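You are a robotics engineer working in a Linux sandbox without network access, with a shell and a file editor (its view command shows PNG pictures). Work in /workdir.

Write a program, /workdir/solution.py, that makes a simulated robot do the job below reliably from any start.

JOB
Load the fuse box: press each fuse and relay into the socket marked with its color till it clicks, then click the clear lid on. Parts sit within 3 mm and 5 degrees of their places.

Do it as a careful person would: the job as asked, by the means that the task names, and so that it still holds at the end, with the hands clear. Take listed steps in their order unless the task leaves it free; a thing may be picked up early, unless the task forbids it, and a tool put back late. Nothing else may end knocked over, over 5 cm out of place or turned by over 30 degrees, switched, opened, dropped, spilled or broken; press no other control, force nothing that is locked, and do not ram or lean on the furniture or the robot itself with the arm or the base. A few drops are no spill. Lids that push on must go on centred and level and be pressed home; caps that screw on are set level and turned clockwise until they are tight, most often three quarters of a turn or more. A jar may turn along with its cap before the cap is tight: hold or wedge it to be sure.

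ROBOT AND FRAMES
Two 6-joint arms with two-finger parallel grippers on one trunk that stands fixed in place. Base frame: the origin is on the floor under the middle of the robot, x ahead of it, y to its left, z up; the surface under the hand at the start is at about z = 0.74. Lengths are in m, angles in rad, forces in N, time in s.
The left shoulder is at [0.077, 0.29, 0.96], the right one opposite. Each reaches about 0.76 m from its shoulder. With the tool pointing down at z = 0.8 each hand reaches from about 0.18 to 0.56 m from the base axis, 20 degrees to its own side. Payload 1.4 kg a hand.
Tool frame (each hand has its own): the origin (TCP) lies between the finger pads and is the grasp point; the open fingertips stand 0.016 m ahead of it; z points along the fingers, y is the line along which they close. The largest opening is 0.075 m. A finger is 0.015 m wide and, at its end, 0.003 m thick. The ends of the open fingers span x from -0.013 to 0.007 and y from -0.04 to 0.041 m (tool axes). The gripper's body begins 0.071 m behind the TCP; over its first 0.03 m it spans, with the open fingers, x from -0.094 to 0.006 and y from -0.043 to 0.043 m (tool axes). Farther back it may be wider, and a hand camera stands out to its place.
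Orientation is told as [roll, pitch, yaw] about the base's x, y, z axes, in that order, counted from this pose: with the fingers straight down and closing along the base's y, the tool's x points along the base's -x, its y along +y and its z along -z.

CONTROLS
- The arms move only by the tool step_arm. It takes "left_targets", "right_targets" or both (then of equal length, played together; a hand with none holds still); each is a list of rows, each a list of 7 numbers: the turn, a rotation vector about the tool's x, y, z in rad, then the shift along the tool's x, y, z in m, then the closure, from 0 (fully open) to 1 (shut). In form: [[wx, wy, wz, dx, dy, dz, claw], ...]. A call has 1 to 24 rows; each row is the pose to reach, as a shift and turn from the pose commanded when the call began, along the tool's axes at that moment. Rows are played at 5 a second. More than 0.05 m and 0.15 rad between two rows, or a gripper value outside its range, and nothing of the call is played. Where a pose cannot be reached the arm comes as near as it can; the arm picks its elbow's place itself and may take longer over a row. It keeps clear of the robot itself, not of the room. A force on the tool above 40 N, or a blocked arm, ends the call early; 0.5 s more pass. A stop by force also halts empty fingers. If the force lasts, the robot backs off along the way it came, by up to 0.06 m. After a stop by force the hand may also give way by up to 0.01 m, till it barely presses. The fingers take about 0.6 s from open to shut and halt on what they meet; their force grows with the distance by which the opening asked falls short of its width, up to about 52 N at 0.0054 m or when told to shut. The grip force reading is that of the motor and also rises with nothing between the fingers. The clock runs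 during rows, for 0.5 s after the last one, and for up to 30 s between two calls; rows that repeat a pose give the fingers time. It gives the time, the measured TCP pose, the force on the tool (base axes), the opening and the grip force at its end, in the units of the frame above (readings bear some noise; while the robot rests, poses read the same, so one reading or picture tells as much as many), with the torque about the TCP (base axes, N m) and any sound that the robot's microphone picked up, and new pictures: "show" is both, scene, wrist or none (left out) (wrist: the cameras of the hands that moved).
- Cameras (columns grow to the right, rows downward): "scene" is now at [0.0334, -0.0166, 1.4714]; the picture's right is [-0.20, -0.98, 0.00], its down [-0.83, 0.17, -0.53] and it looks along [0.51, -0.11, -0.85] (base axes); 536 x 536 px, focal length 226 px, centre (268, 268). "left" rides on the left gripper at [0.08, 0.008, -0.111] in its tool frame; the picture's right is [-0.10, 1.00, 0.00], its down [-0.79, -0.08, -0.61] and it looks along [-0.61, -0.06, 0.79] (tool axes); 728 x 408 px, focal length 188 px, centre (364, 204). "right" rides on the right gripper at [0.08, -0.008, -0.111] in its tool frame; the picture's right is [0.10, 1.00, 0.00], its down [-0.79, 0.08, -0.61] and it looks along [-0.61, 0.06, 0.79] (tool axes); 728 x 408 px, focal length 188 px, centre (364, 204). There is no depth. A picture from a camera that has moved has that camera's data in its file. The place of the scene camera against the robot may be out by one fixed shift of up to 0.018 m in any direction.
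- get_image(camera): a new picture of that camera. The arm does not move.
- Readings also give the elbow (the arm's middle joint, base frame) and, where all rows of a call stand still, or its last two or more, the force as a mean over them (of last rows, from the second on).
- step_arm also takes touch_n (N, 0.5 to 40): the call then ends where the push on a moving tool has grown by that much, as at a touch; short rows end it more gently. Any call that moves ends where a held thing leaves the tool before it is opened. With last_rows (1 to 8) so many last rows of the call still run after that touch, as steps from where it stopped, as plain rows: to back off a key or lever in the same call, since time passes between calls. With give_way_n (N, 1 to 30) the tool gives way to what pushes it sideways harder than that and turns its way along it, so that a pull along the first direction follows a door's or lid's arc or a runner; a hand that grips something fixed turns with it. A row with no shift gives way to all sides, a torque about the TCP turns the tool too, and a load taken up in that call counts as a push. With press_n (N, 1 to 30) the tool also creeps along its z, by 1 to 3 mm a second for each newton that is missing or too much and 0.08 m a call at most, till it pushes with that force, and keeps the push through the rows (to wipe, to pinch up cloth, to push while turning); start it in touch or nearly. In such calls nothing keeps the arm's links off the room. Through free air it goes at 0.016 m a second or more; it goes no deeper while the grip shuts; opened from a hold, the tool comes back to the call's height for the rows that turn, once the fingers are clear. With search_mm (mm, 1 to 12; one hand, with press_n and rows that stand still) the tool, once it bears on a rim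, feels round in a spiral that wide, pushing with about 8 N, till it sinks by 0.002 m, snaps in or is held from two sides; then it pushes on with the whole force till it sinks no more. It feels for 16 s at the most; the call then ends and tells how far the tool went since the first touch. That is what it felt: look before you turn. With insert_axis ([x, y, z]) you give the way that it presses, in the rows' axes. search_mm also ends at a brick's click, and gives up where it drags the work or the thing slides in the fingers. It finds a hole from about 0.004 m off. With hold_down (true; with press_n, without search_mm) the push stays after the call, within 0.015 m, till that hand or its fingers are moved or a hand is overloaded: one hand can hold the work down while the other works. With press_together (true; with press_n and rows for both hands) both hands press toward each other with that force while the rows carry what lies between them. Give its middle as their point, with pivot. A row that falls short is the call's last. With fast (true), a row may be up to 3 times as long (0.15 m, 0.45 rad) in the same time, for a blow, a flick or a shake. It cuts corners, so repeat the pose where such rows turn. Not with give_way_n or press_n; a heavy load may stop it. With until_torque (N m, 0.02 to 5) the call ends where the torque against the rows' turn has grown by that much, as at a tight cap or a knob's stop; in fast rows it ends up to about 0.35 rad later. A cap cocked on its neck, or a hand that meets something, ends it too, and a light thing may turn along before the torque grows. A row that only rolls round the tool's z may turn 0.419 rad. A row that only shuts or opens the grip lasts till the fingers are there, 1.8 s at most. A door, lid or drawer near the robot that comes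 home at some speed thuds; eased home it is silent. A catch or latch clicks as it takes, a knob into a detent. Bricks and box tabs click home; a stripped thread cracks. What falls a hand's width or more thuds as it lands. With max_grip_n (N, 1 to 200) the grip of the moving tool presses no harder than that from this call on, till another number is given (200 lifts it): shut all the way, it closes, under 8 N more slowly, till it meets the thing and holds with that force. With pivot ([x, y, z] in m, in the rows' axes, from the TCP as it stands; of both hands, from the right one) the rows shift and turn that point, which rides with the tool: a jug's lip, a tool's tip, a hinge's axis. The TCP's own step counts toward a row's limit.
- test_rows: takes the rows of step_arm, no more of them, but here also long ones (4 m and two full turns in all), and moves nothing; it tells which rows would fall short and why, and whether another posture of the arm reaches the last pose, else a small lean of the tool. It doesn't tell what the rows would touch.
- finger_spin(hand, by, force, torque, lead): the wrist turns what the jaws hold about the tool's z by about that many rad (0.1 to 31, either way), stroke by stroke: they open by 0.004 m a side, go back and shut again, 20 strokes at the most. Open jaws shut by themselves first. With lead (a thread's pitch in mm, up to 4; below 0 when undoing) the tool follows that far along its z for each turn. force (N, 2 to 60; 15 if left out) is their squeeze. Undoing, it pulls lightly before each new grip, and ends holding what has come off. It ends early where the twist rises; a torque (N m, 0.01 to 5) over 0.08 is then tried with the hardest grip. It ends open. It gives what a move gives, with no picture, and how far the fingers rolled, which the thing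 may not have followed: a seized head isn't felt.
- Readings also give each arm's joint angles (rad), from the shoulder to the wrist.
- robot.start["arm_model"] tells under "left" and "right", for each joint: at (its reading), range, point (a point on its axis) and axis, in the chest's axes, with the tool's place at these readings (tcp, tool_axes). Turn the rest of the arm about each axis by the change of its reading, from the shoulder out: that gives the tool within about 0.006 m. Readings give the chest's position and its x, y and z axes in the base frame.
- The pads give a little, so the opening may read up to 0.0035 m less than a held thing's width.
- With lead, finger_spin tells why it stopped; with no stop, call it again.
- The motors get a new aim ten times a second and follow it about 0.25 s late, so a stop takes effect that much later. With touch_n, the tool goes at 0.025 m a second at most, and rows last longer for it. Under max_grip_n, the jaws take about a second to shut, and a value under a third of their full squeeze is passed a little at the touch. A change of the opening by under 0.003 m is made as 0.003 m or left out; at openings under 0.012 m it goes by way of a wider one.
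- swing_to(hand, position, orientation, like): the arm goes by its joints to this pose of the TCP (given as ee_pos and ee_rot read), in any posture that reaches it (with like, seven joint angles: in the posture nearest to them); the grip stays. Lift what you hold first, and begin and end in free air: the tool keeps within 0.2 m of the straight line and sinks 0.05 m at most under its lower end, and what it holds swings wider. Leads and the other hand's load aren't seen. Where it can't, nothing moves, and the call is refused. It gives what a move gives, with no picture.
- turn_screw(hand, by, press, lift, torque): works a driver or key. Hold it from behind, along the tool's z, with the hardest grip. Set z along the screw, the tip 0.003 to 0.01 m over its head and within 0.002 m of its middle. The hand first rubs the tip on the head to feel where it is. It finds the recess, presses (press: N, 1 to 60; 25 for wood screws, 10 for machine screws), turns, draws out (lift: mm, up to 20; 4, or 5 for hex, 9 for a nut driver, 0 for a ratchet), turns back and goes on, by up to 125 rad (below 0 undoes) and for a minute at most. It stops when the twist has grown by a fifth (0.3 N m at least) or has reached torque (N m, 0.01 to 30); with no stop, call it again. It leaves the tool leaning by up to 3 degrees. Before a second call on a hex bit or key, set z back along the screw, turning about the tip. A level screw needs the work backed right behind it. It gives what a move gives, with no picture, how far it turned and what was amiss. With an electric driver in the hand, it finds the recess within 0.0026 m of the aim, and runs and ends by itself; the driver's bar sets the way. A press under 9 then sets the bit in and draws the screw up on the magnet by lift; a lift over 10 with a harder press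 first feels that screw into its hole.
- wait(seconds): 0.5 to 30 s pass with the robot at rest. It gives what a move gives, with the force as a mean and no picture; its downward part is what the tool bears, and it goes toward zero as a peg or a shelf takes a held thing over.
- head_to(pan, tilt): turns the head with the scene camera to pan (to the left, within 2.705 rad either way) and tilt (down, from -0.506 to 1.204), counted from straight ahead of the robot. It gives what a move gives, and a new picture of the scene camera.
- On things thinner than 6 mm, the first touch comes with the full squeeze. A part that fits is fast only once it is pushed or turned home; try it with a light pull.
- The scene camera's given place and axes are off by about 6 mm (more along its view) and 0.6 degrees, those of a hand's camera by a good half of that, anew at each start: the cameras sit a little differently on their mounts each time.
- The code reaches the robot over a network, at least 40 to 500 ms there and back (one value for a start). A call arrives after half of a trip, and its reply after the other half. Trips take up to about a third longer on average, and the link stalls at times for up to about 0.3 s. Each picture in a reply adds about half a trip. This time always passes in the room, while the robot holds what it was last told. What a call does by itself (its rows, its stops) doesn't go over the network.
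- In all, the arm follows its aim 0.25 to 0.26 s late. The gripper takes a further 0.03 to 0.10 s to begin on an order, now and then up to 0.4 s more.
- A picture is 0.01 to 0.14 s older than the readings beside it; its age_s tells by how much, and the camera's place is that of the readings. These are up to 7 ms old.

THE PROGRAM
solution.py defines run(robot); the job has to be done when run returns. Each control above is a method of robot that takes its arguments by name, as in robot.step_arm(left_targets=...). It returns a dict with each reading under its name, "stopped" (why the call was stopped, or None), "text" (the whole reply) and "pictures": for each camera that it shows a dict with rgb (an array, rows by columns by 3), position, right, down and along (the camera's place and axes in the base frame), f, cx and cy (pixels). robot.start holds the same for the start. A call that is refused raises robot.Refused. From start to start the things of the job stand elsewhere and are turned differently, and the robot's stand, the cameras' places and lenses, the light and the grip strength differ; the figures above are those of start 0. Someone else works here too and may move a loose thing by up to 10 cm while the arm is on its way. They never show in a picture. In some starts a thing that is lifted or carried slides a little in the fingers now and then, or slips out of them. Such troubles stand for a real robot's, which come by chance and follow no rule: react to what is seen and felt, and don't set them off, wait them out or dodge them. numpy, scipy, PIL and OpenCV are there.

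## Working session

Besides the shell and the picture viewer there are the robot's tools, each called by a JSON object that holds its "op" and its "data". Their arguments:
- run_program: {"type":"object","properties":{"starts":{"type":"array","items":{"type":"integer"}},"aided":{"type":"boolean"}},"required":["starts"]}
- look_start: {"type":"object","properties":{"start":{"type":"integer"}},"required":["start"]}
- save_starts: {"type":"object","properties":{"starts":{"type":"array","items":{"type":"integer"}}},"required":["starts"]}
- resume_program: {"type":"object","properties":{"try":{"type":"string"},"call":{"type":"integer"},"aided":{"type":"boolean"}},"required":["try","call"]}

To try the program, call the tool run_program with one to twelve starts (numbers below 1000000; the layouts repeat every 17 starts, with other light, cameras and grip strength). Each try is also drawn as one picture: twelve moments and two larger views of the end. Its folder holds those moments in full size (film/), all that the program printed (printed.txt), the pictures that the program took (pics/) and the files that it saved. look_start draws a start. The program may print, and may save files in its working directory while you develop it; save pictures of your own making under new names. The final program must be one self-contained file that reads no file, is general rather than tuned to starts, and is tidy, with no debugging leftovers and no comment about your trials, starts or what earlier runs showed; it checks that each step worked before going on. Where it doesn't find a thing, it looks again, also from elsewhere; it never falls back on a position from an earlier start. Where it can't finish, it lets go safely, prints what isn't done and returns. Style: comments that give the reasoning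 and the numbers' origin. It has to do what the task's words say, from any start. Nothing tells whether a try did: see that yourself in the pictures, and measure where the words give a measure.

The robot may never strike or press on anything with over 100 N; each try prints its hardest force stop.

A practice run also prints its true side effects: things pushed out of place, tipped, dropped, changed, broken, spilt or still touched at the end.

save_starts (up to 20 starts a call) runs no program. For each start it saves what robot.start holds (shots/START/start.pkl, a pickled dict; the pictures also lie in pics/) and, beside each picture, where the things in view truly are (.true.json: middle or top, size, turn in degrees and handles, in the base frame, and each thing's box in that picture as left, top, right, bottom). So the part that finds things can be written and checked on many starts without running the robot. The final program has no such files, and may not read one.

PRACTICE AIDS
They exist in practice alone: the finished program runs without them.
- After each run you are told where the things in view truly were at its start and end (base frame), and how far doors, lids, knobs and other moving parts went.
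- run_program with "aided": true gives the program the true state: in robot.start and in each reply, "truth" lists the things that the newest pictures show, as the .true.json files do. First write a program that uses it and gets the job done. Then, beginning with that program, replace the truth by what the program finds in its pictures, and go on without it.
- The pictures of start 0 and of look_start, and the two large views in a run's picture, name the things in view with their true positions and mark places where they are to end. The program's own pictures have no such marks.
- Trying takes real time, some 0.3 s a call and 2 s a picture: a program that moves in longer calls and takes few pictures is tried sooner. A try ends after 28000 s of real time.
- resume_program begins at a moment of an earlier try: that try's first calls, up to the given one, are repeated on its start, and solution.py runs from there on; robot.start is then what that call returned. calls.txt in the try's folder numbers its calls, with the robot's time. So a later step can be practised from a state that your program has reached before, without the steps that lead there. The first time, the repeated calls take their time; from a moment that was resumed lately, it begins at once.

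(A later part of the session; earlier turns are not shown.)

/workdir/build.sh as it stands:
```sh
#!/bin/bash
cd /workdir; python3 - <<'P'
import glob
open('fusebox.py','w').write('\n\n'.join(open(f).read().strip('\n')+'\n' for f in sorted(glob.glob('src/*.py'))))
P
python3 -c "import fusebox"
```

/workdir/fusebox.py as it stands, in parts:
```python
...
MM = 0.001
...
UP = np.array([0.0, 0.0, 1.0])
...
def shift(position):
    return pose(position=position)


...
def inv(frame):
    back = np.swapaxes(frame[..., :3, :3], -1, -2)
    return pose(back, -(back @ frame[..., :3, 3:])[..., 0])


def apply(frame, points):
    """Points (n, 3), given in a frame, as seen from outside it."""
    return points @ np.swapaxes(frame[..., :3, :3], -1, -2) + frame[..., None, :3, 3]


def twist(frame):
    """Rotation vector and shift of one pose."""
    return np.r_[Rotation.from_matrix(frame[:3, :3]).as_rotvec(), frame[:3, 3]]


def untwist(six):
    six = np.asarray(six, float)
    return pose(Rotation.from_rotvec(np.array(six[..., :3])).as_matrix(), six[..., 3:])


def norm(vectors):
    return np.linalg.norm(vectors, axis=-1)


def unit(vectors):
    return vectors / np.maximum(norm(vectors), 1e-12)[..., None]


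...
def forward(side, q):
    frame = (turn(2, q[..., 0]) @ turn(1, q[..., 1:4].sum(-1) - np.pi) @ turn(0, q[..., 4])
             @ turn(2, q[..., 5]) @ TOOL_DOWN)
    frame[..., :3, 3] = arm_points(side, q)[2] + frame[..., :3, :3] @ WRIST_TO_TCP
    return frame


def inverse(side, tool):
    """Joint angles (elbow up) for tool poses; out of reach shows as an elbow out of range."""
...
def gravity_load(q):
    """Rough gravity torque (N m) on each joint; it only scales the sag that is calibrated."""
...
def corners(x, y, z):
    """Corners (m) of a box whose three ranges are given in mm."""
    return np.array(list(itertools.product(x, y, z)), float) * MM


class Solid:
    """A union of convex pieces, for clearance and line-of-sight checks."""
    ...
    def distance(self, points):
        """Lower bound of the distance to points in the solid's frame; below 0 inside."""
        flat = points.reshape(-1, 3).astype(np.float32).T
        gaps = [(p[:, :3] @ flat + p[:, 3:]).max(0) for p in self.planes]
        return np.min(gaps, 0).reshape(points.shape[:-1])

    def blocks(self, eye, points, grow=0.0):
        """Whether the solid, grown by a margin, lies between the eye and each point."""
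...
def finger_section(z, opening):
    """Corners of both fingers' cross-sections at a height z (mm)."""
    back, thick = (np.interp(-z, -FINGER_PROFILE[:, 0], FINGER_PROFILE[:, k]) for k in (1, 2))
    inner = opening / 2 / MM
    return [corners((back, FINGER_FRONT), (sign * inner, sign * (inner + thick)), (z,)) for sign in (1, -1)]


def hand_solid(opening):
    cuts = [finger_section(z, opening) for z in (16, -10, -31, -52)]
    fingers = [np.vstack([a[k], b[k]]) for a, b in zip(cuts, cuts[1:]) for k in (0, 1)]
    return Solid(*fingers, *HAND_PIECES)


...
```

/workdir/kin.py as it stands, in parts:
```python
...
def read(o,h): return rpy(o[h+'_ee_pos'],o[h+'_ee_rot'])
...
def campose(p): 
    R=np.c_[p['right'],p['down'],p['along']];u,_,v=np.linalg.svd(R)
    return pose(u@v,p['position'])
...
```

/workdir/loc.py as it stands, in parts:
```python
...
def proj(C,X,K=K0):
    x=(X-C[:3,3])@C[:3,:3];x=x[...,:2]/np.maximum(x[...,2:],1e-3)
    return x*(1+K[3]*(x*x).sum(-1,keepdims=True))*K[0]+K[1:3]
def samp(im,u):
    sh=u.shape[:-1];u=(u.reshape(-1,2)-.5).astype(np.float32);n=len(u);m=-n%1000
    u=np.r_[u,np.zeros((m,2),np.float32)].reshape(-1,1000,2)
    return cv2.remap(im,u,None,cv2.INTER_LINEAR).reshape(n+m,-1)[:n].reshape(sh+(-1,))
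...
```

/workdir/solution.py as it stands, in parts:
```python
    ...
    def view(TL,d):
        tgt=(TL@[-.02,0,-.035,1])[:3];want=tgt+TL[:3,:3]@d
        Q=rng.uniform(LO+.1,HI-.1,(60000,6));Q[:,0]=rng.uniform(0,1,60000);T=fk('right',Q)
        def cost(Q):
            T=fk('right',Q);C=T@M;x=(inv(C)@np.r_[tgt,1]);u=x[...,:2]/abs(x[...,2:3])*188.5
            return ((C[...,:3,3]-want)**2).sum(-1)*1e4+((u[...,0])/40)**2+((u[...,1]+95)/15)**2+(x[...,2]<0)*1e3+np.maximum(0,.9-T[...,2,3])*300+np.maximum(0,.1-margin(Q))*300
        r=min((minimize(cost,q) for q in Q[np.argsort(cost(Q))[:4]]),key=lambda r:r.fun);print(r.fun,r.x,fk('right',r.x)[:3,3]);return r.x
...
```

View /workdir/v/a.png

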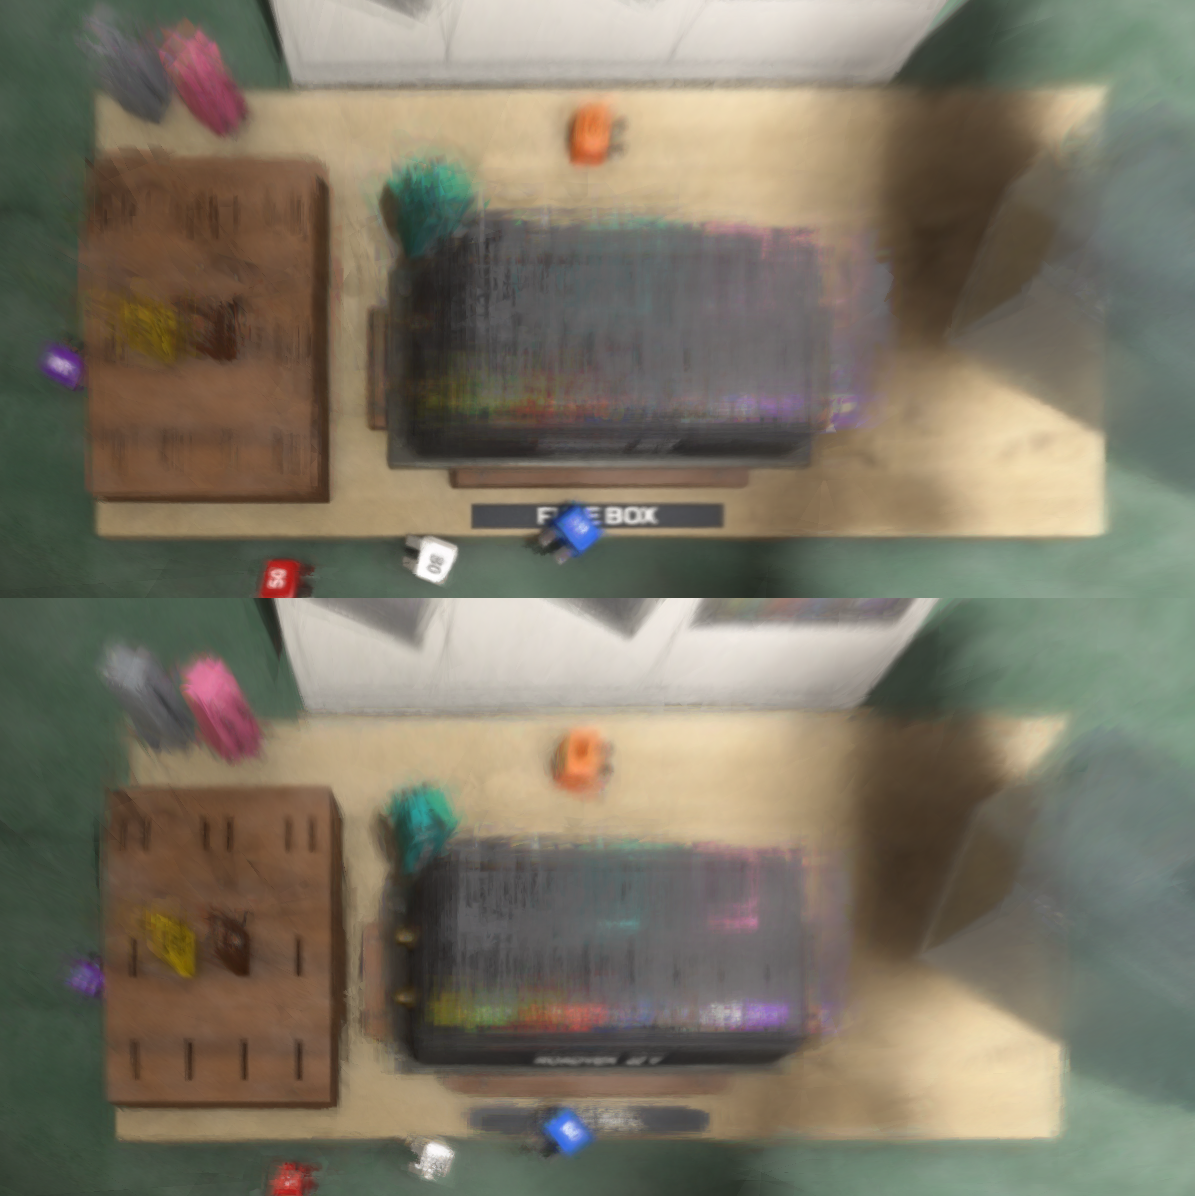

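```bash
cd /workdir; cat > src/20_equipment.py <<'P'
# ---------------------------------------------------------------- the equipment
# Sizes (mm) were measured in the hand cameras' pictures. The bench frame has its origin in
# the middle of the panel's top, x away from the robot and y to the left. Where the bench
# stands is found in the pictures.

MAT_Z, BOARD_Z, HOLDER_Z = -55, -40, -26
BOARD = ((-110, 190), (-340, 340), (MAT_Z, BOARD_Z))
HOLDER = ((-88, 122), (178, 330), (BOARD_Z, HOLDER_Z))
PANEL = ((-55, 55), (-117, 117), (BOARD_Z, 0))
NAME_PLATE = ((-102, -87), (-84, 84))
HOLDER_SLOTS = {"fuse": [(x, y) for x in (-60, 10) for y in (201, 238, 275, 312)],
                "relay": [(92, y) for y in (200, 256, 312)]}
FUSE_COLOURS = {"yellow": (215, 175, 25), "green": (35, 140, 60), "orange": (215, 85, 20),
                "red": (215, 35, 35), "blue": (60, 110, 235), "brown": (130, 75, 50),
                "white": (245, 245, 240), "purple": (160, 70, 215)}
RELAY_COLOURS = {"horn": (150, 150, 155), "fan": (40, 190, 175), "pump": (240, 110, 170)}
PANEL_GREY = np.array([60.0, 60.0, 60.0])
FUSE_ROWS, RELAY_ROWS = (3.5 - np.arange(8)) * 27, (1 - np.arange(3)) * 70
FUSE_SLOT_X, RELAY_SLOT_X = -17.5, 31.6

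FIXTURES = Solid(corners(*BOARD), corners(*HOLDER), corners(*PANEL),
                 corners((-59, 59), (-121, 121), (BOARD_Z, -10)),          # ledge for the lid
                 corners((-68, 68), (-142, 142), (BOARD_Z, -33)),          # foot plate
                 corners((-79, 79), (-101, 101), (BOARD_Z, -34)),          # stops round it
                 corners((-42, 42), (-155, 155), (BOARD_Z, -34)),
                 corners((-27, 27), (117, 136), (BOARD_Z, -18)))           # terminal studs
MAT = Solid(corners((-900, 900), (-1500, 1500), (-300, MAT_Z)))
# The instruction leaflet stands right behind the board and leans back.
LEAFLET = Solid(np.vstack([corners((192, 450), (-208, 208), (MAT_Z,)),
                           corners((370, 450), (-208, 208), (220,))]))
# In the base frame: the beam that carries the arms, the head's post, and the far ends of the
# table, where other papers stand.
ROOM = Solid(corners((-300, 170), (-900, 900), (600, 905)), corners((-150, 90), (-70, 70), (900, 1600)),
             corners((-300, 1300), (600, 1200), (600, 1300)))


class Edges:
    """Points along straight edges, each with the outward normals of its two faces.

    An edge is part of the outline when just one of its faces is turned to the camera.
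    `contrast` is the expected colour step inward, or zero where it is to be read off.
    """

    def __init__(self, rows):
        self.rows = np.asarray(rows, float).reshape(-1, 6, 3)
        self.points, self.along, self.inward, self.face, self.other, self.contrast = self.rows.transpose(1, 0, 2)

    def __add__(self, more):
        return Edges(np.vstack([self.rows, more.rows]))

    def __getitem__(self, keep):
        return Edges(self.rows[keep])

    def outline(self, eye):
        sight = eye - self.points
        return self[((sight * self.face).sum(1) > 0) != ((sight * self.other).sum(1) > 0)]


def line_edges(start, end, step, inward, face=UP, other=-UP, contrast=(0, 0, 0)):
    """Edge points every `step` mm, leaving out the blurred corners."""
    start, end = np.array(start, float), np.array(end, float)
    length = norm(end - start)
    along, trim = (end - start) / length, min(0.18 * length, 3.5)
    return Edges([[(start + s * along) * MM, along, inward, face, other, contrast]
                  for s in np.linspace(trim, length - trim, max(2, round(length / step)))])


def mark_edges(x, y, z, step, contrast):
    """Edges of a rectangle printed on a level face."""
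    ring = np.array([(x[0], y[0], z), (x[1], y[0], z), (x[1], y[1], z), (x[0], y[1], z)], float)
    return sum((line_edges(a, b, step, np.cross(UP, unit(b - a)), contrast=contrast)
                for a, b in zip(ring, np.roll(ring, -1, 0))), Edges([]))


def box_edges(box, step):
    edges, box, axes = Edges([]), np.array(box, float), np.eye(3)
    for k, a, b in itertools.product(range(3), (0, 1), (0, 1)):
        i, j = (k + 1) % 3, (k + 2) % 3
        face, other = axes[i] * (2 * a - 1), axes[j] * (2 * b - 1)
        foot = axes[i] * box[i, a] + axes[j] * box[j, b]
        edges += line_edges(foot + axes[k] * box[k, 0], foot + axes[k] * box[k, 1], step,
                            -face - other, face, other)
    return edges


def panel_marks():
    """The colour marks' edges, and spots of known colour for finding the panel at all."""
    edges, spots = Edges([]), []
    for y, colour in zip(FUSE_ROWS, FUSE_COLOURS.values()):
        edges += mark_edges((-52, -35.4), (y - 11.75, y + 11.75), 0, 5, colour - PANEL_GREY)
        spots += [(-43.7 + dx, y + dy, *colour) for dx in (-6, 6) for dy in (-9, 0, 9)]
        spots += [(x, y - 7, *PANEL_GREY) for x in (-30, -18, -6)]
    for y, colour in zip(RELAY_ROWS, RELAY_COLOURS.values()):
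        edges += mark_edges((2.7, 50.4), (y - 18.3, y + 18.3), 0, 6, colour - PANEL_GREY)
        edges += mark_edges((16.3, 46.8), (y - 15.15, y + 15.15), 0, 6, PANEL_GREY - colour)
        spots += [(x, y + dy, *colour) for x in (9, 31) for dy in (-16.5, 16.5)]
        spots += [(x, y, *colour) for x in (3.5, 15, 48.5)] + [(31, y + dy, *PANEL_GREY) for dy in (-27, 0, 27)]
    spots = np.array(spots)
    return edges, np.c_[spots[:, :2] * MM, 0 * spots[:, 0]], spots[:, 2:]


PANEL_EDGES, PANEL_SPOTS, PANEL_SPOT_COLOURS = panel_marks()
BENCH_EDGES = box_edges(BOARD, 12) + box_edges(HOLDER, 12) + mark_edges(*NAME_PLATE, BOARD_Z, 12, (-1, -1, -1))
P
cat > /tmp/fitgeo.py <<'P'
# check board / holder / plate edges against the localised views
import sys;sys.path.insert(0,'/workdir')
import fusebox as F
from loc import *;import pickle
np.set_printoptions(precision=2,suppress=True,linewidth=200)
out=[e for e in pickle.load(open('/tmp/loc.pkl','rb')) if e['m'][2].sum()>200]
def scan(name,start,end,d1,d2,r=6):
    # accumulate normal gradient over offsets d1,d2
    start,end=np.array(start,float),np.array(end,float);t=np.linspace(.1,.9,25)[:,None];P=start+t*(end-start)
    a=np.arange(-r,r+.1,.5);A,B=np.meshgrid(a,a,indexing='ij');X=(P[None,None]+A[...,None,None]*np.array(d1)+B[...,None,None]*np.array(d2))*1e-3
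    acc=0
    for e in out:
        C=e['C'];z=(X-C[:3,3])@C[:3,2];u=proj(C,X);tt=proj(C,X+1e-4*(end-start)/np.linalg.norm(end-start))-u;tt/=np.linalg.norm(tt,axis=-1,keepdims=True)+1e-9;n=np.stack([-tt[...,1],tt[...,0]],-1)
        ok=((z>.03)&(u[...,0]>3)&(u[...,0]<725)&(u[...,1]>3)&(u[...,1]<405)&((u[...,1]<190)|(abs(u[...,0]-364)>170))).all((0,1))
        im=e['rgb'].astype(np.float32);g=np.linalg.norm(np.log(samp(im,u+.6*n)+15)-np.log(samp(im,u-.6*n)+15),axis=-1)
        acc=acc+(np.minimum(g,.8)*ok).sum(-1)
    i,j=np.unravel_index(acc.argmax(),acc.shape);print(name,'d1',a[i],'d2',a[j],'at d2=0:',a[acc[:,len(a)//2].argmax()],(acc.max()/acc.mean()).round(2))
X,Y,Z=np.eye(3)
for nm,b in (('board',F.BOARD),('holder',F.HOLDER),('panel',F.PANEL)):
    (x0,x1),(y0,y1),(z0,z1)=b
    scan(nm+' x0',(x0,y0,z1),(x0,y1,z1),X,Z);scan(nm+' x1',(x1,y0,z1),(x1,y1,z1),X,Z)
    scan(nm+' y0',(x0,y0,z1),(x1,y0,z1),Y,Z);scan(nm+' y1',(x0,y1,z1),(x1,y1,z1),Y,Z)
(x0,x1),(y0,y1)=F.NAME_PLATE;z1=-40;nm='plate'
scan(nm+' x0',(x0,y0,z1),(x0,y1,z1),X,Z,3);scan(nm+' x1',(x1,y0,z1),(x1,y1,z1),X,Z,3)
scan(nm+' y0',(x0,y0,z1),(x1,y0,z1),Y,Z);scan(nm+' y1',(x0,y1,z1),(x1,y1,z1),Y,Z)
scan('ledge x0',(-59,-110,-10),(-59,110,-10),X,Z);scan('foot x0',(-66,-130,-36),(-66,130,-36),X,Z)
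scan('leaf yl',(300,203,80),(400,203,210),Y,X,14);scan('leaf top',(410,-190,210),(410,190,210),X,Z,30)
P
./build.sh; python3 /tmp/fitgeo.py
```

```text
board x0 d1 0.5 d2 -1.0 at d2=0: 0.5 2.46
board x1 d1 0.0 d2 0.0 at d2=0: 0.0 1.93
board y0 d1 1.5 d2 0.0 at d2=0: 1.5 1.85
board y1 d1 0.5 d2 -1.0 at d2=0: 0.0 1.27
holder x0 d1 1.0 d2 -1.0 at d2=0: 0.5 2.44
holder x1 d1 4.5 d2 -1.0 at d2=0: 3.5 2.26
holder y0 d1 2.0 d2 -1.0 at d2=0: 1.5 2.46
holder y1 d1 3.0 d2 -1.0 at d2=0: 2.0 1.93
panel x0 d1 0.5 d2 0.0 at d2=0: 0.5 1.98
panel x1 d1 1.0 d2 -0.5 at d2=0: 0.5 2.14
panel y0 d1 0.0 d2 -0.5 at d2=0: 0.0 2.69
panel y1 d1 0.0 d2 -0.5 at d2=0: 0.0 2.6
plate x0 d1 -2.5 d2 1.0 at d2=0: -2.0 1.61
plate x1 d1 -0.5 d2 0.0 at d2=0: -0.5 2.02
plate y0 d1 -0.5 d2 0.0 at d2=0: -0.5 3.72
plate y1 d1 0.5 d2 0.0 at d2=0: 0.5 4.18
ledge x0 d1 -1.0 d2 -0.5 at d2=0: -1.5 1.86
foot x0 d1 6.0 d2 3.0 at d2=0: 1.5 2.48
leaf yl d1 10.5 d2 -14.0 at d2=0: 13.5 3.07
leaf top d1 -30.0 d2 1.0 at d2=0: -30.0 2.15
```

```bash
cd /workdir; sed -i 's/^HOLDER = .*/HOLDER = ((-87.3, 126), (180, 332.5), (BOARD_Z, HOLDER_Z))/; s/^NAME_PLATE = .*/NAME_PLATE = ((-104, -87.5), (-84.5, 84.5))/' src/20_equipment.py; ./build.sh
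cat > /tmp/leaf.py <<'P'
import sys;sys.path.insert(0,'/workdir')
from loc import *;import pickle
from scipy.optimize import differential_evolution as de
out=[e for e in pickle.load(open('/tmp/loc.pkl','rb')) if e['m'][2].sum()>200]
for s in (0,2,9):
    o=[e for e in out if e['s']==s];ims=[cv2.GaussianBlur(np.log(e['rgb'].min(-1).astype(np.float32)+20),(0,0),1.) for e in o]
    def quad(v):
        x0,x1,z1,yl,yr=v;return np.array([[x0,yl,-55],[x1,yl,z1],[x1,yr,z1],[x0,yr,-55]])*1e-3
    def cost(v):
        q=quad(v);t=np.linspace(.1,.9,15)[:,None];P=np.vstack([q[i]+t*(q[i+1]-q[i]) for i in range(3)]);c=q.mean(0);d=(c-P);d/=np.linalg.norm(d,axis=1,keepdims=True);tot=0
        for e,im in zip(o,ims):
            C=e['C'];u=proj(C,P+.004*d);w=proj(C,P-.004*d);ok=((P-C[:3,3])@C[:3,2]>.05)&(u[:,0]>9)&(u[:,0]<720)&(u[:,1]>9)&(u[:,1]<400)&((u[:,1]<190)|(abs(u[:,0]-364)>170))
            tot+=((samp(im,u)-samp(im,w))[:,0]*ok).sum()
        return -tot
    r=de(cost,[(180,230),(300,450),(150,260),(180,240),(-240,-180)],maxiter=25,popsize=10,seed=0,polish=False);print(s,r.x.round(1),r.fun)
P
python3 /tmp/leaf.py
```

```text
0 [ 207.   322.9  154.7  211.2 -209.9] -468.9747314453125
2 [ 210.5  353.1  210.5  211.4 -210.2] -409.51177978515625
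9 [ 206.6  356.5  211.3  210.5 -210.5] -559.3779907226562
```

```bash
cd /workdir; python3 - <<'P'
s=open('src/20_equipment.py').read()
s=s.replace('''# The instruction leaflet stands right behind the board and leans back.
LEAFLET = Solid(np.vstack([corners((192, 450), (-208, 208), (MAT_Z,)),
                           corners((370, 450), (-208, 208), (220,))]))''','''# The instruction leaflet (A3) stands right behind the board and leans back by 30 degrees.
LEAFLET = Solid(np.vstack([corners((203, 440), (-214, 214), (MAT_Z,)),
                           corners((354, 440), (-214, 214), (208,))]))''')
open('src/20_equipment.py','w').write(s)
P
cat > src/30_pictures.py <<'P'
# ---------------------------------------------------------------- pictures

RANDOM = np.random.default_rng(0)


class View:
    """One hand-camera picture; `camera` is its pose in the bench frame, `hands` what hides things."""

    def __init__(self, picture, side):
        self.rgb, self.side = np.ascontiguousarray(picture["rgb"], np.uint8), side
        self.focal, self.centre = picture["f"], np.array([picture["cx"], picture["cy"]])
        self.size = np.array(self.rgb.shape[1::-1])
        self.camera, self.hands = np.eye(4), []

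    def pixels(self, points):
        """Pixel places of points in the camera's frame."""
        return points[..., :2] / np.maximum(points[..., 2:], 1e-3) * self.focal + self.centre

    def project(self, points):
        return self.pixels((points - self.camera[:3, 3]) @ self.camera[:3, :3])

    def sees(self, points, things=(), grow=0.003):
        """Whether bench points are in the picture and hidden by no hand and none of the things."""
        spot = self.project(points)
        seen = ((spot > 5) & (spot < self.size - 5)).all(1)
        for items, margin in ((self.hands, grow), (things, -0.0015)):
            for frame, solid in items:
                back = inv(frame)
                seen[seen] = ~solid.blocks(apply(back, self.camera[None, :3, 3])[0], apply(back, points[seen]), margin)
        return seen


def sample(image, pixels):
    """Bilinear samples (..., channels) of a float image; pixel centres lie at halves."""
    flat = pixels.reshape(-1, 2).astype(np.float32) - 0.5
    padded = np.vstack([flat, np.zeros((1024 - len(flat) % 1024, 2), np.float32)]).reshape(-1, 1024, 2)
    values = cv2.remap(image, padded, None, cv2.INTER_LINEAR, borderMode=cv2.BORDER_REPLICATE)
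    return values.reshape(padded.shape[0] * 1024, -1)[:len(flat)].reshape(pixels.shape[:-1] + (-1,))


def maximise(score, start, spread, first=2000, rounds=8, crowd=400, elite=12):
    """Random search: scatter round the start, then ever closer round the best tries.

    `spread` is a matrix whose rows are the standard steps; `score` rates a stack of tries.
    """
    best = np.atleast_2d(start)
    for k in range(rounds):
        count, width = (first, 1.0) if k == 0 else (crowd, 0.45 * 0.68 ** (k - 1))
        steps = RANDOM.normal(size=(count, len(spread))) @ spread
        tries = np.vstack([best, best[RANDOM.integers(len(best), size=count)] + width * steps])
        values = np.concatenate([score(tries[i:i + 2000]) for i in range(0, len(tries), 2000)])
        best = tries[np.argsort(-values)[:max(2, elite - k)]]
    return best[0], values.max()


def match_marks(view, image, panel, covariance):
    """Panel pose in the camera's frame that best puts the colour marks on their colours.

    Returns it with the correlation reached; the search covers the given uncertainty.
    """
    seen = view.sees(apply(view.camera @ panel, PANEL_SPOTS))
    vague = np.sqrt(covariance[3:, 3:].trace()) > 0.04
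    if vague:
        seen[:] = True
    if seen.sum() < 45:
        return panel, 0.0
    wanted = PANEL_SPOT_COLOURS[seen] - PANEL_SPOT_COLOURS[seen].mean(0)
    wanted = (wanted / np.linalg.norm(wanted)).astype(np.float32)
    soft = cv2.GaussianBlur(image, (0, 0), 1.3)

    def correlation(twists):
        colours = sample(soft, view.pixels(apply(panel @ untwist(twists), PANEL_SPOTS[seen])))
        colours -= colours.mean(1, keepdims=True)
        return (colours * wanted).sum((1, 2)) / (np.linalg.norm(colours, axis=(1, 2)) + 20)

    spread = 1.3 * np.linalg.cholesky(covariance).T
    best, value = maximise(correlation, np.zeros(6), spread, first=60000 if vague else 3000)
    if vague:
        best, value = maximise(correlation, best, np.diag([0.07] * 3 + [0.006] * 3), first=3000)
    return panel @ untwist(best), value


def measure_edges(view, image, thing, edges, reach):
    """Look for each edge within `reach` pixels of where a pose (in the camera's frame) puts it.

    Returns the offsets found (pixels, inward), their change with the pose's twist, and which
    edges showed clearly.
    """
    points = apply(thing, edges.points)
    spot = view.pixels(points)
    along = unit(view.pixels(apply(thing, edges.points + 1e-4 * edges.along)) - spot)
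    across = np.c_[-along[:, 1], along[:, 0]]
    inside = view.pixels(apply(thing, edges.points + 1e-4 * edges.inward)) - spot
    across *= np.sign((inside * across).sum(1))[:, None]
    steps = np.arange(-reach - 1.5, reach + 1.51, 0.25)
    lines = spot[:, None] + steps[:, None] * across[:, None]
    profile = (sample(image, lines + 0.6 * along[:, None]) + sample(image, lines - 0.6 * along[:, None])) / 2
    # A step that only darkens the background is most likely a shadow, so it counts less.
    outer, inner = profile[:, :5].mean(1), profile[:, -5:].mean(1)
    step = inner - outer
    step -= 0.6 * (step * unit(outer)).sum(1, keepdims=True) * unit(outer)
    step = np.where(edges.contrast.any(1, keepdims=True), edges.contrast, step)
    slope = 4 * ndimage.gaussian_filter1d((profile * unit(step)[:, None]).sum(-1), 2, axis=1, order=1)
    peaks = (slope[:, 1:-1] >= slope[:, :-2]) & (slope[:, 1:-1] > slope[:, 2:])
    k = 1 + (peaks * slope[:, 1:-1] * np.exp(-0.5 * (steps[1:-1] / reach) ** 2)).argmax(1)
    before, top, after = (slope[np.arange(len(k)), k + d] for d in (-1, 0, 1))
    offset = steps[k] + 0.125 * (before - after) / np.minimum(before - 2 * top + after, -1e-6)
    clear = (top > 4) & (np.abs(offset) < reach)
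    push = np.c_[across, -(across * points[:, :2]).sum(1) / points[:, 2]] * view.focal / points[:, 2:]
    push = push @ thing[:3, :3]
    return offset, np.c_[np.cross(edges.points, push), push], clear
P
cat > src/40_calibration.py <<'P'
# ---------------------------------------------------------------- where everything truly is

SIDES = ("left", "right")


class Calibration:
    """Kalman filter over the arms' errors, the bench's place and the part being worked on.

    The readings come from the motors, so each true joint angle is taken as the reading plus
    an offset, a sag with the gravity torque, play that gravity takes up, play that trails the
    last motion, and a small rest that changes as the joint moves. Every picture corrects all
    of it from the edges of the panel's marks, the board, the fingers and the part.
    """

    OFFSET, SAG, DROOP, TRAIL, MOUNT, REST = (np.arange(6) + 6 * k for k in range(6))
    ARM = {"left": 0, "right": 36}
    BENCH, PANEL, PART = (np.arange(6) + k for k in (72, 78, 84))
    REST_SIGMA = np.array([2.0, 1.5, 1.5, 1.5, 2.0, 2.5]) * 1e-3
    PANEL_SIGMA = np.array([1e-4, 1e-4, 0.004, 0.0006, 0.0006, 1e-5])      # it is loose between stops

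    def __init__(self, mounts, bench):
        arm = np.r_[[0.035] * 6, 1e-4, 0.003, 0.005, 0.02, 0.02, 0.02, 1e-4, 1e-4, 1e-4, [0.004] * 3,
                    [0.003] * 6, [0.006] * 3, [0.0025] * 3, self.REST_SIGMA]
        self.sigma = np.r_[arm, arm, 0.003, 0.003, 0.06, 0.04, 0.09, 0.004, self.PANEL_SIGMA, [1e-4] * 6]
        self.state, self.covariance = np.zeros(len(self.sigma)), np.diag(self.sigma ** 2)
        self.mounts, self.rough_bench = mounts, bench
        self.q, self.trail = {}, {side: np.zeros(6) for side in SIDES}
        self.part_frame, self.rough_part = "bench", np.eye(4)

    def follow(self, side, q):
        """Take up new joint readings."""
        travel = q - self.q.get(side, q)
        self.q[side] = q
        self.trail[side] = np.clip(self.trail[side] + travel / 0.004, -1, 1)
        self.fade(self.REST + self.ARM[side], np.exp(-np.abs(travel) / 0.1 - np.abs(travel).max() / 0.5))

    def fade(self, index, keep):
        """Let some of the state drift back toward its first, unknown condition."""
        scale = np.ones(len(self.state))
        scale[index] = keep
        self.state *= scale
        self.covariance = self.covariance * np.outer(scale, scale) + np.diag((1 - scale ** 2) * self.sigma ** 2)

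    def track(self, frame, part, sigma):
        """Begin to estimate a part's pose, given in the frame that carries it."""
        self.part_frame, self.rough_part, self.sigma[self.PART] = frame, part, sigma
        self.fade(self.PART, 0)

    def joint_errors(self, side, q, trail, state):
        arm, load = state[..., self.ARM[side]:], gravity_load(q)
        return (arm[..., self.OFFSET] + arm[..., self.SAG] * load + arm[..., self.DROOP] * np.tanh(load / 0.1)
                + arm[..., self.TRAIL] * trail + arm[..., self.REST])

    def frames(self, state=None):
        """Poses of the hands, cameras, panel and part in the bench frame."""
        state = self.state if state is None else state
        base = inv(self.rough_bench @ untwist(state[..., self.BENCH]))
        out = {"base": base, "bench": np.broadcast_to(np.eye(4), base.shape), "panel": untwist(state[..., self.PANEL])}
        for side, q in self.q.items():
            out[side] = base @ forward(side, q + self.joint_errors(side, q, self.trail[side], state))
            out[side + " camera"] = out[side] @ self.mounts[side] @ untwist(state[..., self.MOUNT + self.ARM[side]])
        out["part"] = out[self.part_frame] @ self.rough_part @ untwist(state[..., self.PART])
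        return out

    def relative(self, viewer, names, state):
        """Poses of frames as another frame sees them, with their twists' change with the state."""
        frames, out = self.frames(state + 1e-6 * np.vstack([0 * state, np.eye(len(state))])), {}
        for name in names:
            poses = inv(frames[viewer]) @ frames[name]
            change = inv(poses[0]) @ poses[1:]
            out[name] = poses[0], np.c_[change[:, 2, 1], change[:, 0, 2], change[:, 1, 0], change[:, :3, 3]].T / 1e-6
        return out

    def solve(self, state, rows, misfit):
        """One Gauss-Newton step from `state` for measurements scaled to unit noise."""
        gain = self.covariance @ rows.T
        gain = np.linalg.solve(rows @ gain + np.eye(len(rows)), gain.T).T
        return self.state + gain @ (misfit + rows @ (state - self.state)), self.covariance - gain @ rows @ self.covariance

    def correct(self, view, targets, things):
        """Correct the state from a picture; `targets` gives the edges to use for each frame.

        Returns the share of each target's visible edges that were found where they belong.
        """
        camera, image, state = view.side + " camera", view.rgb.astype(np.float32), self.state
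        view.camera = self.frames()[camera]
        panel, change = self.relative(camera, ["panel"], state)["panel"]
        covariance = change @ self.covariance @ change.T
        if np.sqrt(covariance.diagonal()) @ [0.03, 0.03, 0.03, 0.6, 0.6, 0.6] * view.focal > 4 * norm(panel[:3, 3]):
            matched, correlation = match_marks(view, image, panel, covariance)
            if correlation < 0.65:
                return {}
            for _ in range(4):
                panel, change = self.relative(camera, ["panel"], state)["panel"]
                weight = 1 / np.array([0.02] * 3 + [0.001] * 3)
                state, _ = self.solve(state, weight[:, None] * change, weight * twist(inv(panel) @ matched))
        frames, shown = self.frames(state), {}
        view.camera = frames[camera]
        for name, edges in targets.items():
            edges = edges.outline((inv(frames[name]) @ view.camera)[:3, 3])
            if name != view.side:
                edges = edges[view.sees(apply(frames[name], edges.points), things)]
            if len(edges.rows) > 5:
                shown[name] = edges
        found = {}
        for reach in (3.0, 2.0, 1.5, 1.5):
            rows, misfit = [np.zeros((1, len(state)))], [[0.0]]
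            for name, (thing, change) in self.relative(camera, shown, state).items():
                offset, slope, clear = measure_edges(view, image, thing, shown[name], reach)
                found[name] = np.mean(clear & (np.abs(offset) < 0.8))
                # Edges are good to about 0.3 pixels, but neighbours err together. Blur may also
                # fatten or thin a whole outline, which must not be taken for a change of distance.
                weight = clear / (1 + (offset / (0.35 * reach)) ** 2) / (0.7 if name == "panel" else 0.9)
                system = np.c_[np.ones(len(offset)), slope, offset] * weight[:, None]
                root = np.linalg.qr(np.vstack([system, np.diag([1 / 0.3] + [1e-6] * 7)]), mode="r")
                rows.append(root[1:7, 1:7] @ change)
                misfit.append(root[1:7, 7])
            state, covariance = self.solve(state, np.vstack(rows), np.concatenate(misfit))
        if max(found.values(), default=0) < 0.35:
            view.camera = self.frames()[camera]
            return {}
        self.state, self.covariance = state, (covariance + covariance.T) / 2
        view.camera = self.frames()[camera]
        return found
P
./build.sh
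cat > /tmp/ekf.py <<'P'
import sys,time;sys.path.insert(0,'/workdir')
import fusebox as F,kin,pickle,numpy as np,cv2
np.set_printoptions(precision=1,suppress=True,linewidth=200)
keep={}
for s in (0,2,9):
    log=pickle.load(open(f'runs/004_start{s}/log.pkl','rb'));st=pickle.load(open(f'shots/{s}/start.pkl','rb'))
    M={h:F.inv(kin.read(st,h))@kin.campose(st['pictures'][h]) for h in F.SIDES}
    cal=F.Calibration(M,F.shift([.5,-.14,.795]));hs=F.hand_solid(.075)
    for h in F.SIDES: cal.follow(h,F.inverse(h,kin.read(st,h)))
    E={'left':[],'right':[]};V=[]
    for e in log:
        h=e['h'];cal.follow(h,F.inverse(h,kin.read(e['o'],h)))
        if 'pic' not in e: continue
        v=F.View(e['pic']['pictures'][h],h);fr=cal.frames();v.hands=[(fr[k],hs) for k in F.SIDES];t=time.time()
        a=F.inv(fr['panel'])@fr[h]
        r=cal.correct(v,{'panel':F.PANEL_EDGES,'bench':F.BENCH_EDGES},[(np.eye(4),F.FIXTURES)])
        fr=cal.frames();d=F.twist(F.inv(a)@F.inv(fr['panel'])@fr[h])*1e3;E[h].append(d);V.append(v)
        if s==0 or not r: print(h,{k:round(float(x),2) for k,x in r.items()},d,'%.2fs'%(time.time()-t))
    for h in F.SIDES:
        o=cal.ARM[h];print(s,h,'innov rms',np.sqrt((np.array(E[h])[8:]**2).mean(0)),'mount',cal.state[o+24:o+30]*1e3,'+-',np.sqrt(cal.covariance.diagonal())[o+24:o+30]*1e3,'\n   ',cal.state[o:o+24]*1e3)
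    print('bench',F.inv(fr['base'])[:3,3]*1e3,cal.state[72:75]*1e3,'panel',cal.state[78:84]*1e3)
    keep[s]=(cal,V)
pickle.dump(keep,open('/tmp/ekf.pkl','wb'))
P
python3 /tmp/ekf.py
```

```text
right {} [0. 0. 0. 0. 0. 0.] 0.83s
right {'panel': 0.99, 'bench': 0.74} [  7.7  24.2 -10.4   1.1  28.8  13.9] 0.84s
right {'panel': 0.96, 'bench': 0.6} [  7.1   7.9 -12.3   5.8   4.4   4.2] 0.08s
right {} [ 0. -0. -0.  0.  0. -0.] 0.03s
right {} [0. 0. 0. 0. 0. 0.] 0.03s
right {'panel': 0.55, 'bench': 0.69} [-0.1  1.1  0.   0.3 -0.4 -0.7] 0.03s
right {'panel': 0.5, 'bench': 0.39} [-4.9 -0.3  3.1  0.6  1.9 -0.3] 0.03s
right {'panel': 0.33, 'bench': 0.51} [ 6.9  5.4  3.4 -1.1 -0.4  1.3] 0.03s
right {'panel': 0.88, 'bench': 0.69} [ 2.3 -2.3 -0.5  1.7  1.8  1.1] 0.03s
right {'panel': 0.47, 'bench': 0.47} [ 2.5 -0.9  2.6  0.6 -1.  -1.3] 0.03s
right {'panel': 0.5, 'bench': 0.64} [-1.3 -0.1  1.8 -0.   0.2 -1.5] 0.03s
right {'panel': 0.42, 'bench': 0.43} [ 0.2 -0.9  3.1  1.4 -1.2 -0.5] 0.03s
right {'panel': 0.89, 'bench': 0.56} [ 2.8  2.4 -5.5  1.6  0.7  0.6] 0.03s
right {'panel': 0.85, 'bench': 0.8} [-1.8  5.1  3.1  1.4  1.1 -1. ] 0.02s
right {'panel': 0.8, 'bench': 0.68} [-2.6 -0.1 -0.  -0.5 -0.6  0. ] 0.02s
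right {'panel': 0.49, 'bench': 0.64} [-1.2 -3.3 -2.1  0.8  1.7  0.2] 0.03s
right {'panel': 0.86, 'bench': 0.53} [ 0.1 -2.9  1.4 -1.  -0.6 -1. ] 0.03s
right {'panel': 0.52, 'bench': 0.57} [-1.9  1.7 -5.9  1.3  1.  -0.1] 0.03s
right {'panel': 0.87, 'bench': 0.71} [ 1.1  1.3 -8.1  1.6  1.4  0.5] 0.03s
right {'panel': 0.46, 'bench': 0.44} [ 2.6 -2.   3.3 -0.6 -1.7 -0.5] 0.03s
right {'panel': 0.77, 'bench': 0.41} [ 5.4  3.5 -5.7  1.9 -0.4  1.5] 0.03s
right {'panel': 0.84, 'bench': 0.7} [-0.2  0.3 -0.4  0.4  0.2  0. ] 0.03s
left {'panel': 0.82, 'bench': 0.67} [13.3 -1.7 -8.3 10.  -2.2 -7.6] 0.83s
left {} [-0.  0. -0. -0. -0.  0.] 0.01s
left {'panel': 0.81, 'bench': 0.87} [ 1.6 -0.9 -7.1 -1.8 -1.5 -1.3] 0.08s
left {'panel': 0.77, 'bench': 0.88} [-3.7 -1.4 -9.3  2.1  4.  -0.1] 0.08s
left {'panel': 0.86, 'bench': 0.56} [-1.1  1.  -0.4  1.7 -1.2  0.5] 0.03s
left {'panel': 0.84, 'bench': 0.89} [-0.7 -0.6  0.1  0.2 -0.4 -0.8] 0.03s
left {'panel': 0.79, 'bench': 0.81} [ 1.4  0.1  1.8 -0.6 -0.6 -0.1] 0.03s
left {'panel': 0.67, 'bench': 0.71} [-0.5 -0.8 -2.  -0.5 -0.2 -0.5] 0.03s
left {'panel': 0.87, 'bench': 0.84} [-0.8 -1.4 -1.3 -0.9  0.9 -1.1] 0.03s
left {'panel': 0.85, 'bench': 0.77} [ 0.4  0.7  1.4  0.7 -0.7  0.6] 0.03s
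left {'panel': 0.76, 'bench': 0.63} [-1.6 -0.5 -0.3  0.1  0.3  0.5] 0.03s
left {'panel': 0.8, 'bench': 0.63} [ 0.1  0.9 -1.2  0.3 -0.2 -0.4] 0.03s
left {'panel': 0.84, 'bench': 0.7} [-0.7  0.2  0.8  0.3  0.4 -0.3] 0.02s
left {'panel': 0.8, 'bench': 0.7} [-1.7  1.5 -0.3  0.7  0.3  0.2] 0.03s
left {'panel': 0.76, 'bench': 0.84} [-0.1 -1.8  1.1 -0.8  0.1 -0. ] 0.03s
left {'panel': 0.81, 'bench': 0.66} [ 1.2 -1.2  2.2 -0.4 -1.8  0.6] 0.03s
left {'panel': 0.83, 'bench': 0.61} [-1.  -0.  -1.3 -0.2  0.   0.5] 0.03s
left {'panel': 0.87, 'bench': 0.8} [-2.1 -1.6 -0.4  0.1  0.3  0.8] 0.03s
left {'panel': 0.93, 'bench': 0.82} [-1.3  0.5 -0.7 -0.   0.5  0.2] 0.03s
left {'panel': 0.8, 'bench': 0.83} [-1.1 -2.5 -2.6 -0.7  0.  -1. ] 0.03s
left {'panel': 0.79, 'bench': 0.84} [-0.7 -1.7 -0.2 -0.5  0.6 -0.1] 0.03s
left {'panel': 0.73, 'bench': 0.57} [ 0.5  0.8 -1.8  0.4 -0.5 -0.3] 0.03s
0 left innov rms [1.1 1.3 1.3 0.5 0.7 0.6] mount [-3.2 -1.8 -1.8  0.  -1.8 -3.6] +- [1.  3.6 4.5 0.8 0.6 0.6] 
    [-14.4   7.2  -8.6 -15.9 -12.5   9.9  -0.   -0.8  -0.1  -4.2  -1.7   3.1  -0.   -0.    0.    0.2  -2.    1.2  -1.9  -0.3   0.4   0.1  -1.1  -1.1]
0 right innov rms [2.3 2.4 3.9 1.2 1.1 0.9] mount [ 0.4  1.8  0.5 -0.2 -2.9 -5.9] +- [1.1 3.6 4.5 0.8 0.5 0.5] 
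    [-25.7   6.9 -19.8  38.5   0.6  32.   -0.   -0.8  -2.8  -5.3   7.2  -1.   -0.   -0.    0.    0.4  -2.6  -0.5  -4.4  -1.3  -0.3  -0.1  -1.1  -1.6]
bench [ 500.1 -189.3  792.3] [ -0.1  14.1 -16.1] panel [ 0.   0.  -0.2  0.3 -0.2  0. ]
2 left innov rms [2.7 1.6 1.3 0.5 0.6 0.5] mount [-3.4  1.3  1.9 -1.3 -3.9 -7. ] +- [1.  3.6 4.5 0.8 0.5 0.6] 
    [  8.5  -1.3  -7.1  -7.9 -19.5   7.1   0.   -0.4  -2.8   0.3  -7.2  -4.7   0.    0.    0.   -2.6  -1.2  -1.9  -2.3   1.5   2.7   0.1  -1.3  -0.4]
2 right innov rms [1.2 1.  2.  0.3 0.3 0.4] mount [ 0.4  1.2  1.2 -0.3 -3.4 -6.4] +- [0.9 3.5 4.5 0.8 0.5 0.4] 
    [  6.2   1.8  -2.2  -8.8 -21.1   3.2   0.   -0.6  -0.7  -3.2  -5.6  -1.6   0.   -0.    0.   -3.1  -0.9  -0.6  -2.5  -0.9  -0.6  -0.2  -1.2  -0.8]
bench [505.2 -81.  791.8] [1.6 6.1 0.6] panel [ 0.   0.   0.3 -0.  -0.1  0. ]
right {} [0. 0. 0. 0. 0. 0.] 0.62s
9 left innov rms [2.  1.3 1.2 0.6 0.7 0.4] mount [-1.9 -5.4 -2.6 -0.9  1.1 -3. ] +- [1.2 3.6 4.6 0.8 0.6 0.6] 
    [  9.6   6.4  -8.1  -1.    0.4 -22.8   0.   -0.8  -0.9  -4.6  -3.1   0.9   0.   -0.    0.   -1.9  -2.1   0.3  -2.9  -0.5   0.6  -0.5  -0.5   0. ]
9 right innov rms [1.8 1.1 2.  0.5 0.4 0.8] mount [ 5.6  0.9 -2.7  1.4  5.9 -3. ] +- [1.4 3.6 4.6 0.8 0.6 0.5] 
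    [-12.8  -2.2   0.2 -22.7  60.6  56.4   0.   -1.   -0.5  -5.1  -6.9  -7.5   0.    0.   -0.   -0.6   0.   -2.9  -2.9  -1.1  -0.7  -0.4  -1.8  -1. ]
bench [507.1 -76.1 791.8] [0.2 7.  3.2] panel [-0.   0.   0.4  0.3 -0.2  0. ]
```

```bash
cd /workdir; cat > dev.py <<'P'
import sys;sys.path.insert(0,'/workdir')
import fusebox as F,numpy as np,cv2,pickle
np.set_printoptions(precision=1,suppress=True,linewidth=200)
def crop(v,centre,half,s,marks=(),gain=1,text=None):
    """upright crop round pixel centre; marks = [(pixels,colour)]"""
    hx,hy=(half,half) if np.isscalar(half) else half
    c=np.array(centre,float);A=np.array([[-s,0,(c[0]-.5+hx)*s-.5],[0,-s,(c[1]-.5+hy)*s-.5]])
    im=cv2.warpAffine(np.clip(v.rgb*float(gain),0,255).astype(np.uint8),A,(int(2*hx*s),int(2*hy*s)),flags=cv2.INTER_CUBIC)
    for u,col in marks:
        for p in np.reshape(u,(-1,2)):
            q=((c+[hx,hy]-p)*s-.5)
            if abs(q).max()<1e4: cv2.circle(im,tuple((q*16).round().astype(int).tolist()),12,col,-1,cv2.LINE_AA,4)
    if text: cv2.putText(im,text,(2,12),cv2.FONT_HERSHEY_SIMPLEX,.4,(0,0,0),3);cv2.putText(im,text,(2,12),cv2.FONT_HERSHEY_SIMPLEX,.4,(255,255,0),1)
    return im
def sheet(ims,cols,out='v/a.png'):
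    ims=list(ims)
    while len(ims)%cols: ims.append(ims[0]*0)
    cv2.imwrite(out,np.vstack([np.hstack(ims[i:i+cols]) for i in range(0,len(ims),cols)])[:,:,::-1])
P
cat > /tmp/o.py <<'P'
from dev import *
K=pickle.load(open('/tmp/ekf.pkl','rb'))
cal,V=K[0];ims=[]
for i in (0,3,6,7,9,16):
    v=V[i];ims.append(crop(v,v.project(np.zeros(3)),(120,66),3,[(v.project(F.PANEL_EDGES.points),(0,255,255))],text=str(i)))
sheet(ims,2)
ims=[]
for s in K:
    cal,V=K[s];fr=cal.frames()
    for h in F.SIDES:
        g=np.median([np.linalg.norm(np.stack([cv2.Sobel(np.log(v.rgb.astype(np.float32)+20),-1,*d) for d in((1,0),(0,1))],-1).reshape(408,728,-1),axis=-1) for v in V if v.side==h],0)
        v=F.View(dict(rgb=np.clip(g*70,0,255)[...,None].repeat(3,2),f=188.5,cx=364,cy=204),h);v.camera=F.inv(fr[h])@fr[h+' camera']
        P=[]
        for z in np.linspace(16,-52,35): P+=list(np.vstack(F.finger_section(z,.075)))
        ims.append(crop(v,(364,262),(140,80),2.6,[(v.project(np.array(P)),(255,0,0))]))
sheet(ims,2,'v/b.png')
P
PYTHONPATH=. python3 /tmp/o.py
```

```text
Traceback (most recent call last):
  File "/tmp/o.py", line 1, in <module>
    from dev import *
  File "/workdir/dev.py", line 2, in <module>
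    import fusebox as F,numpy as np,cv2,pickle
  File "/workdir/fusebox.py", line 4, in <module>
    import cv2
ModuleNotFoundError: No module named 'cv2'
```

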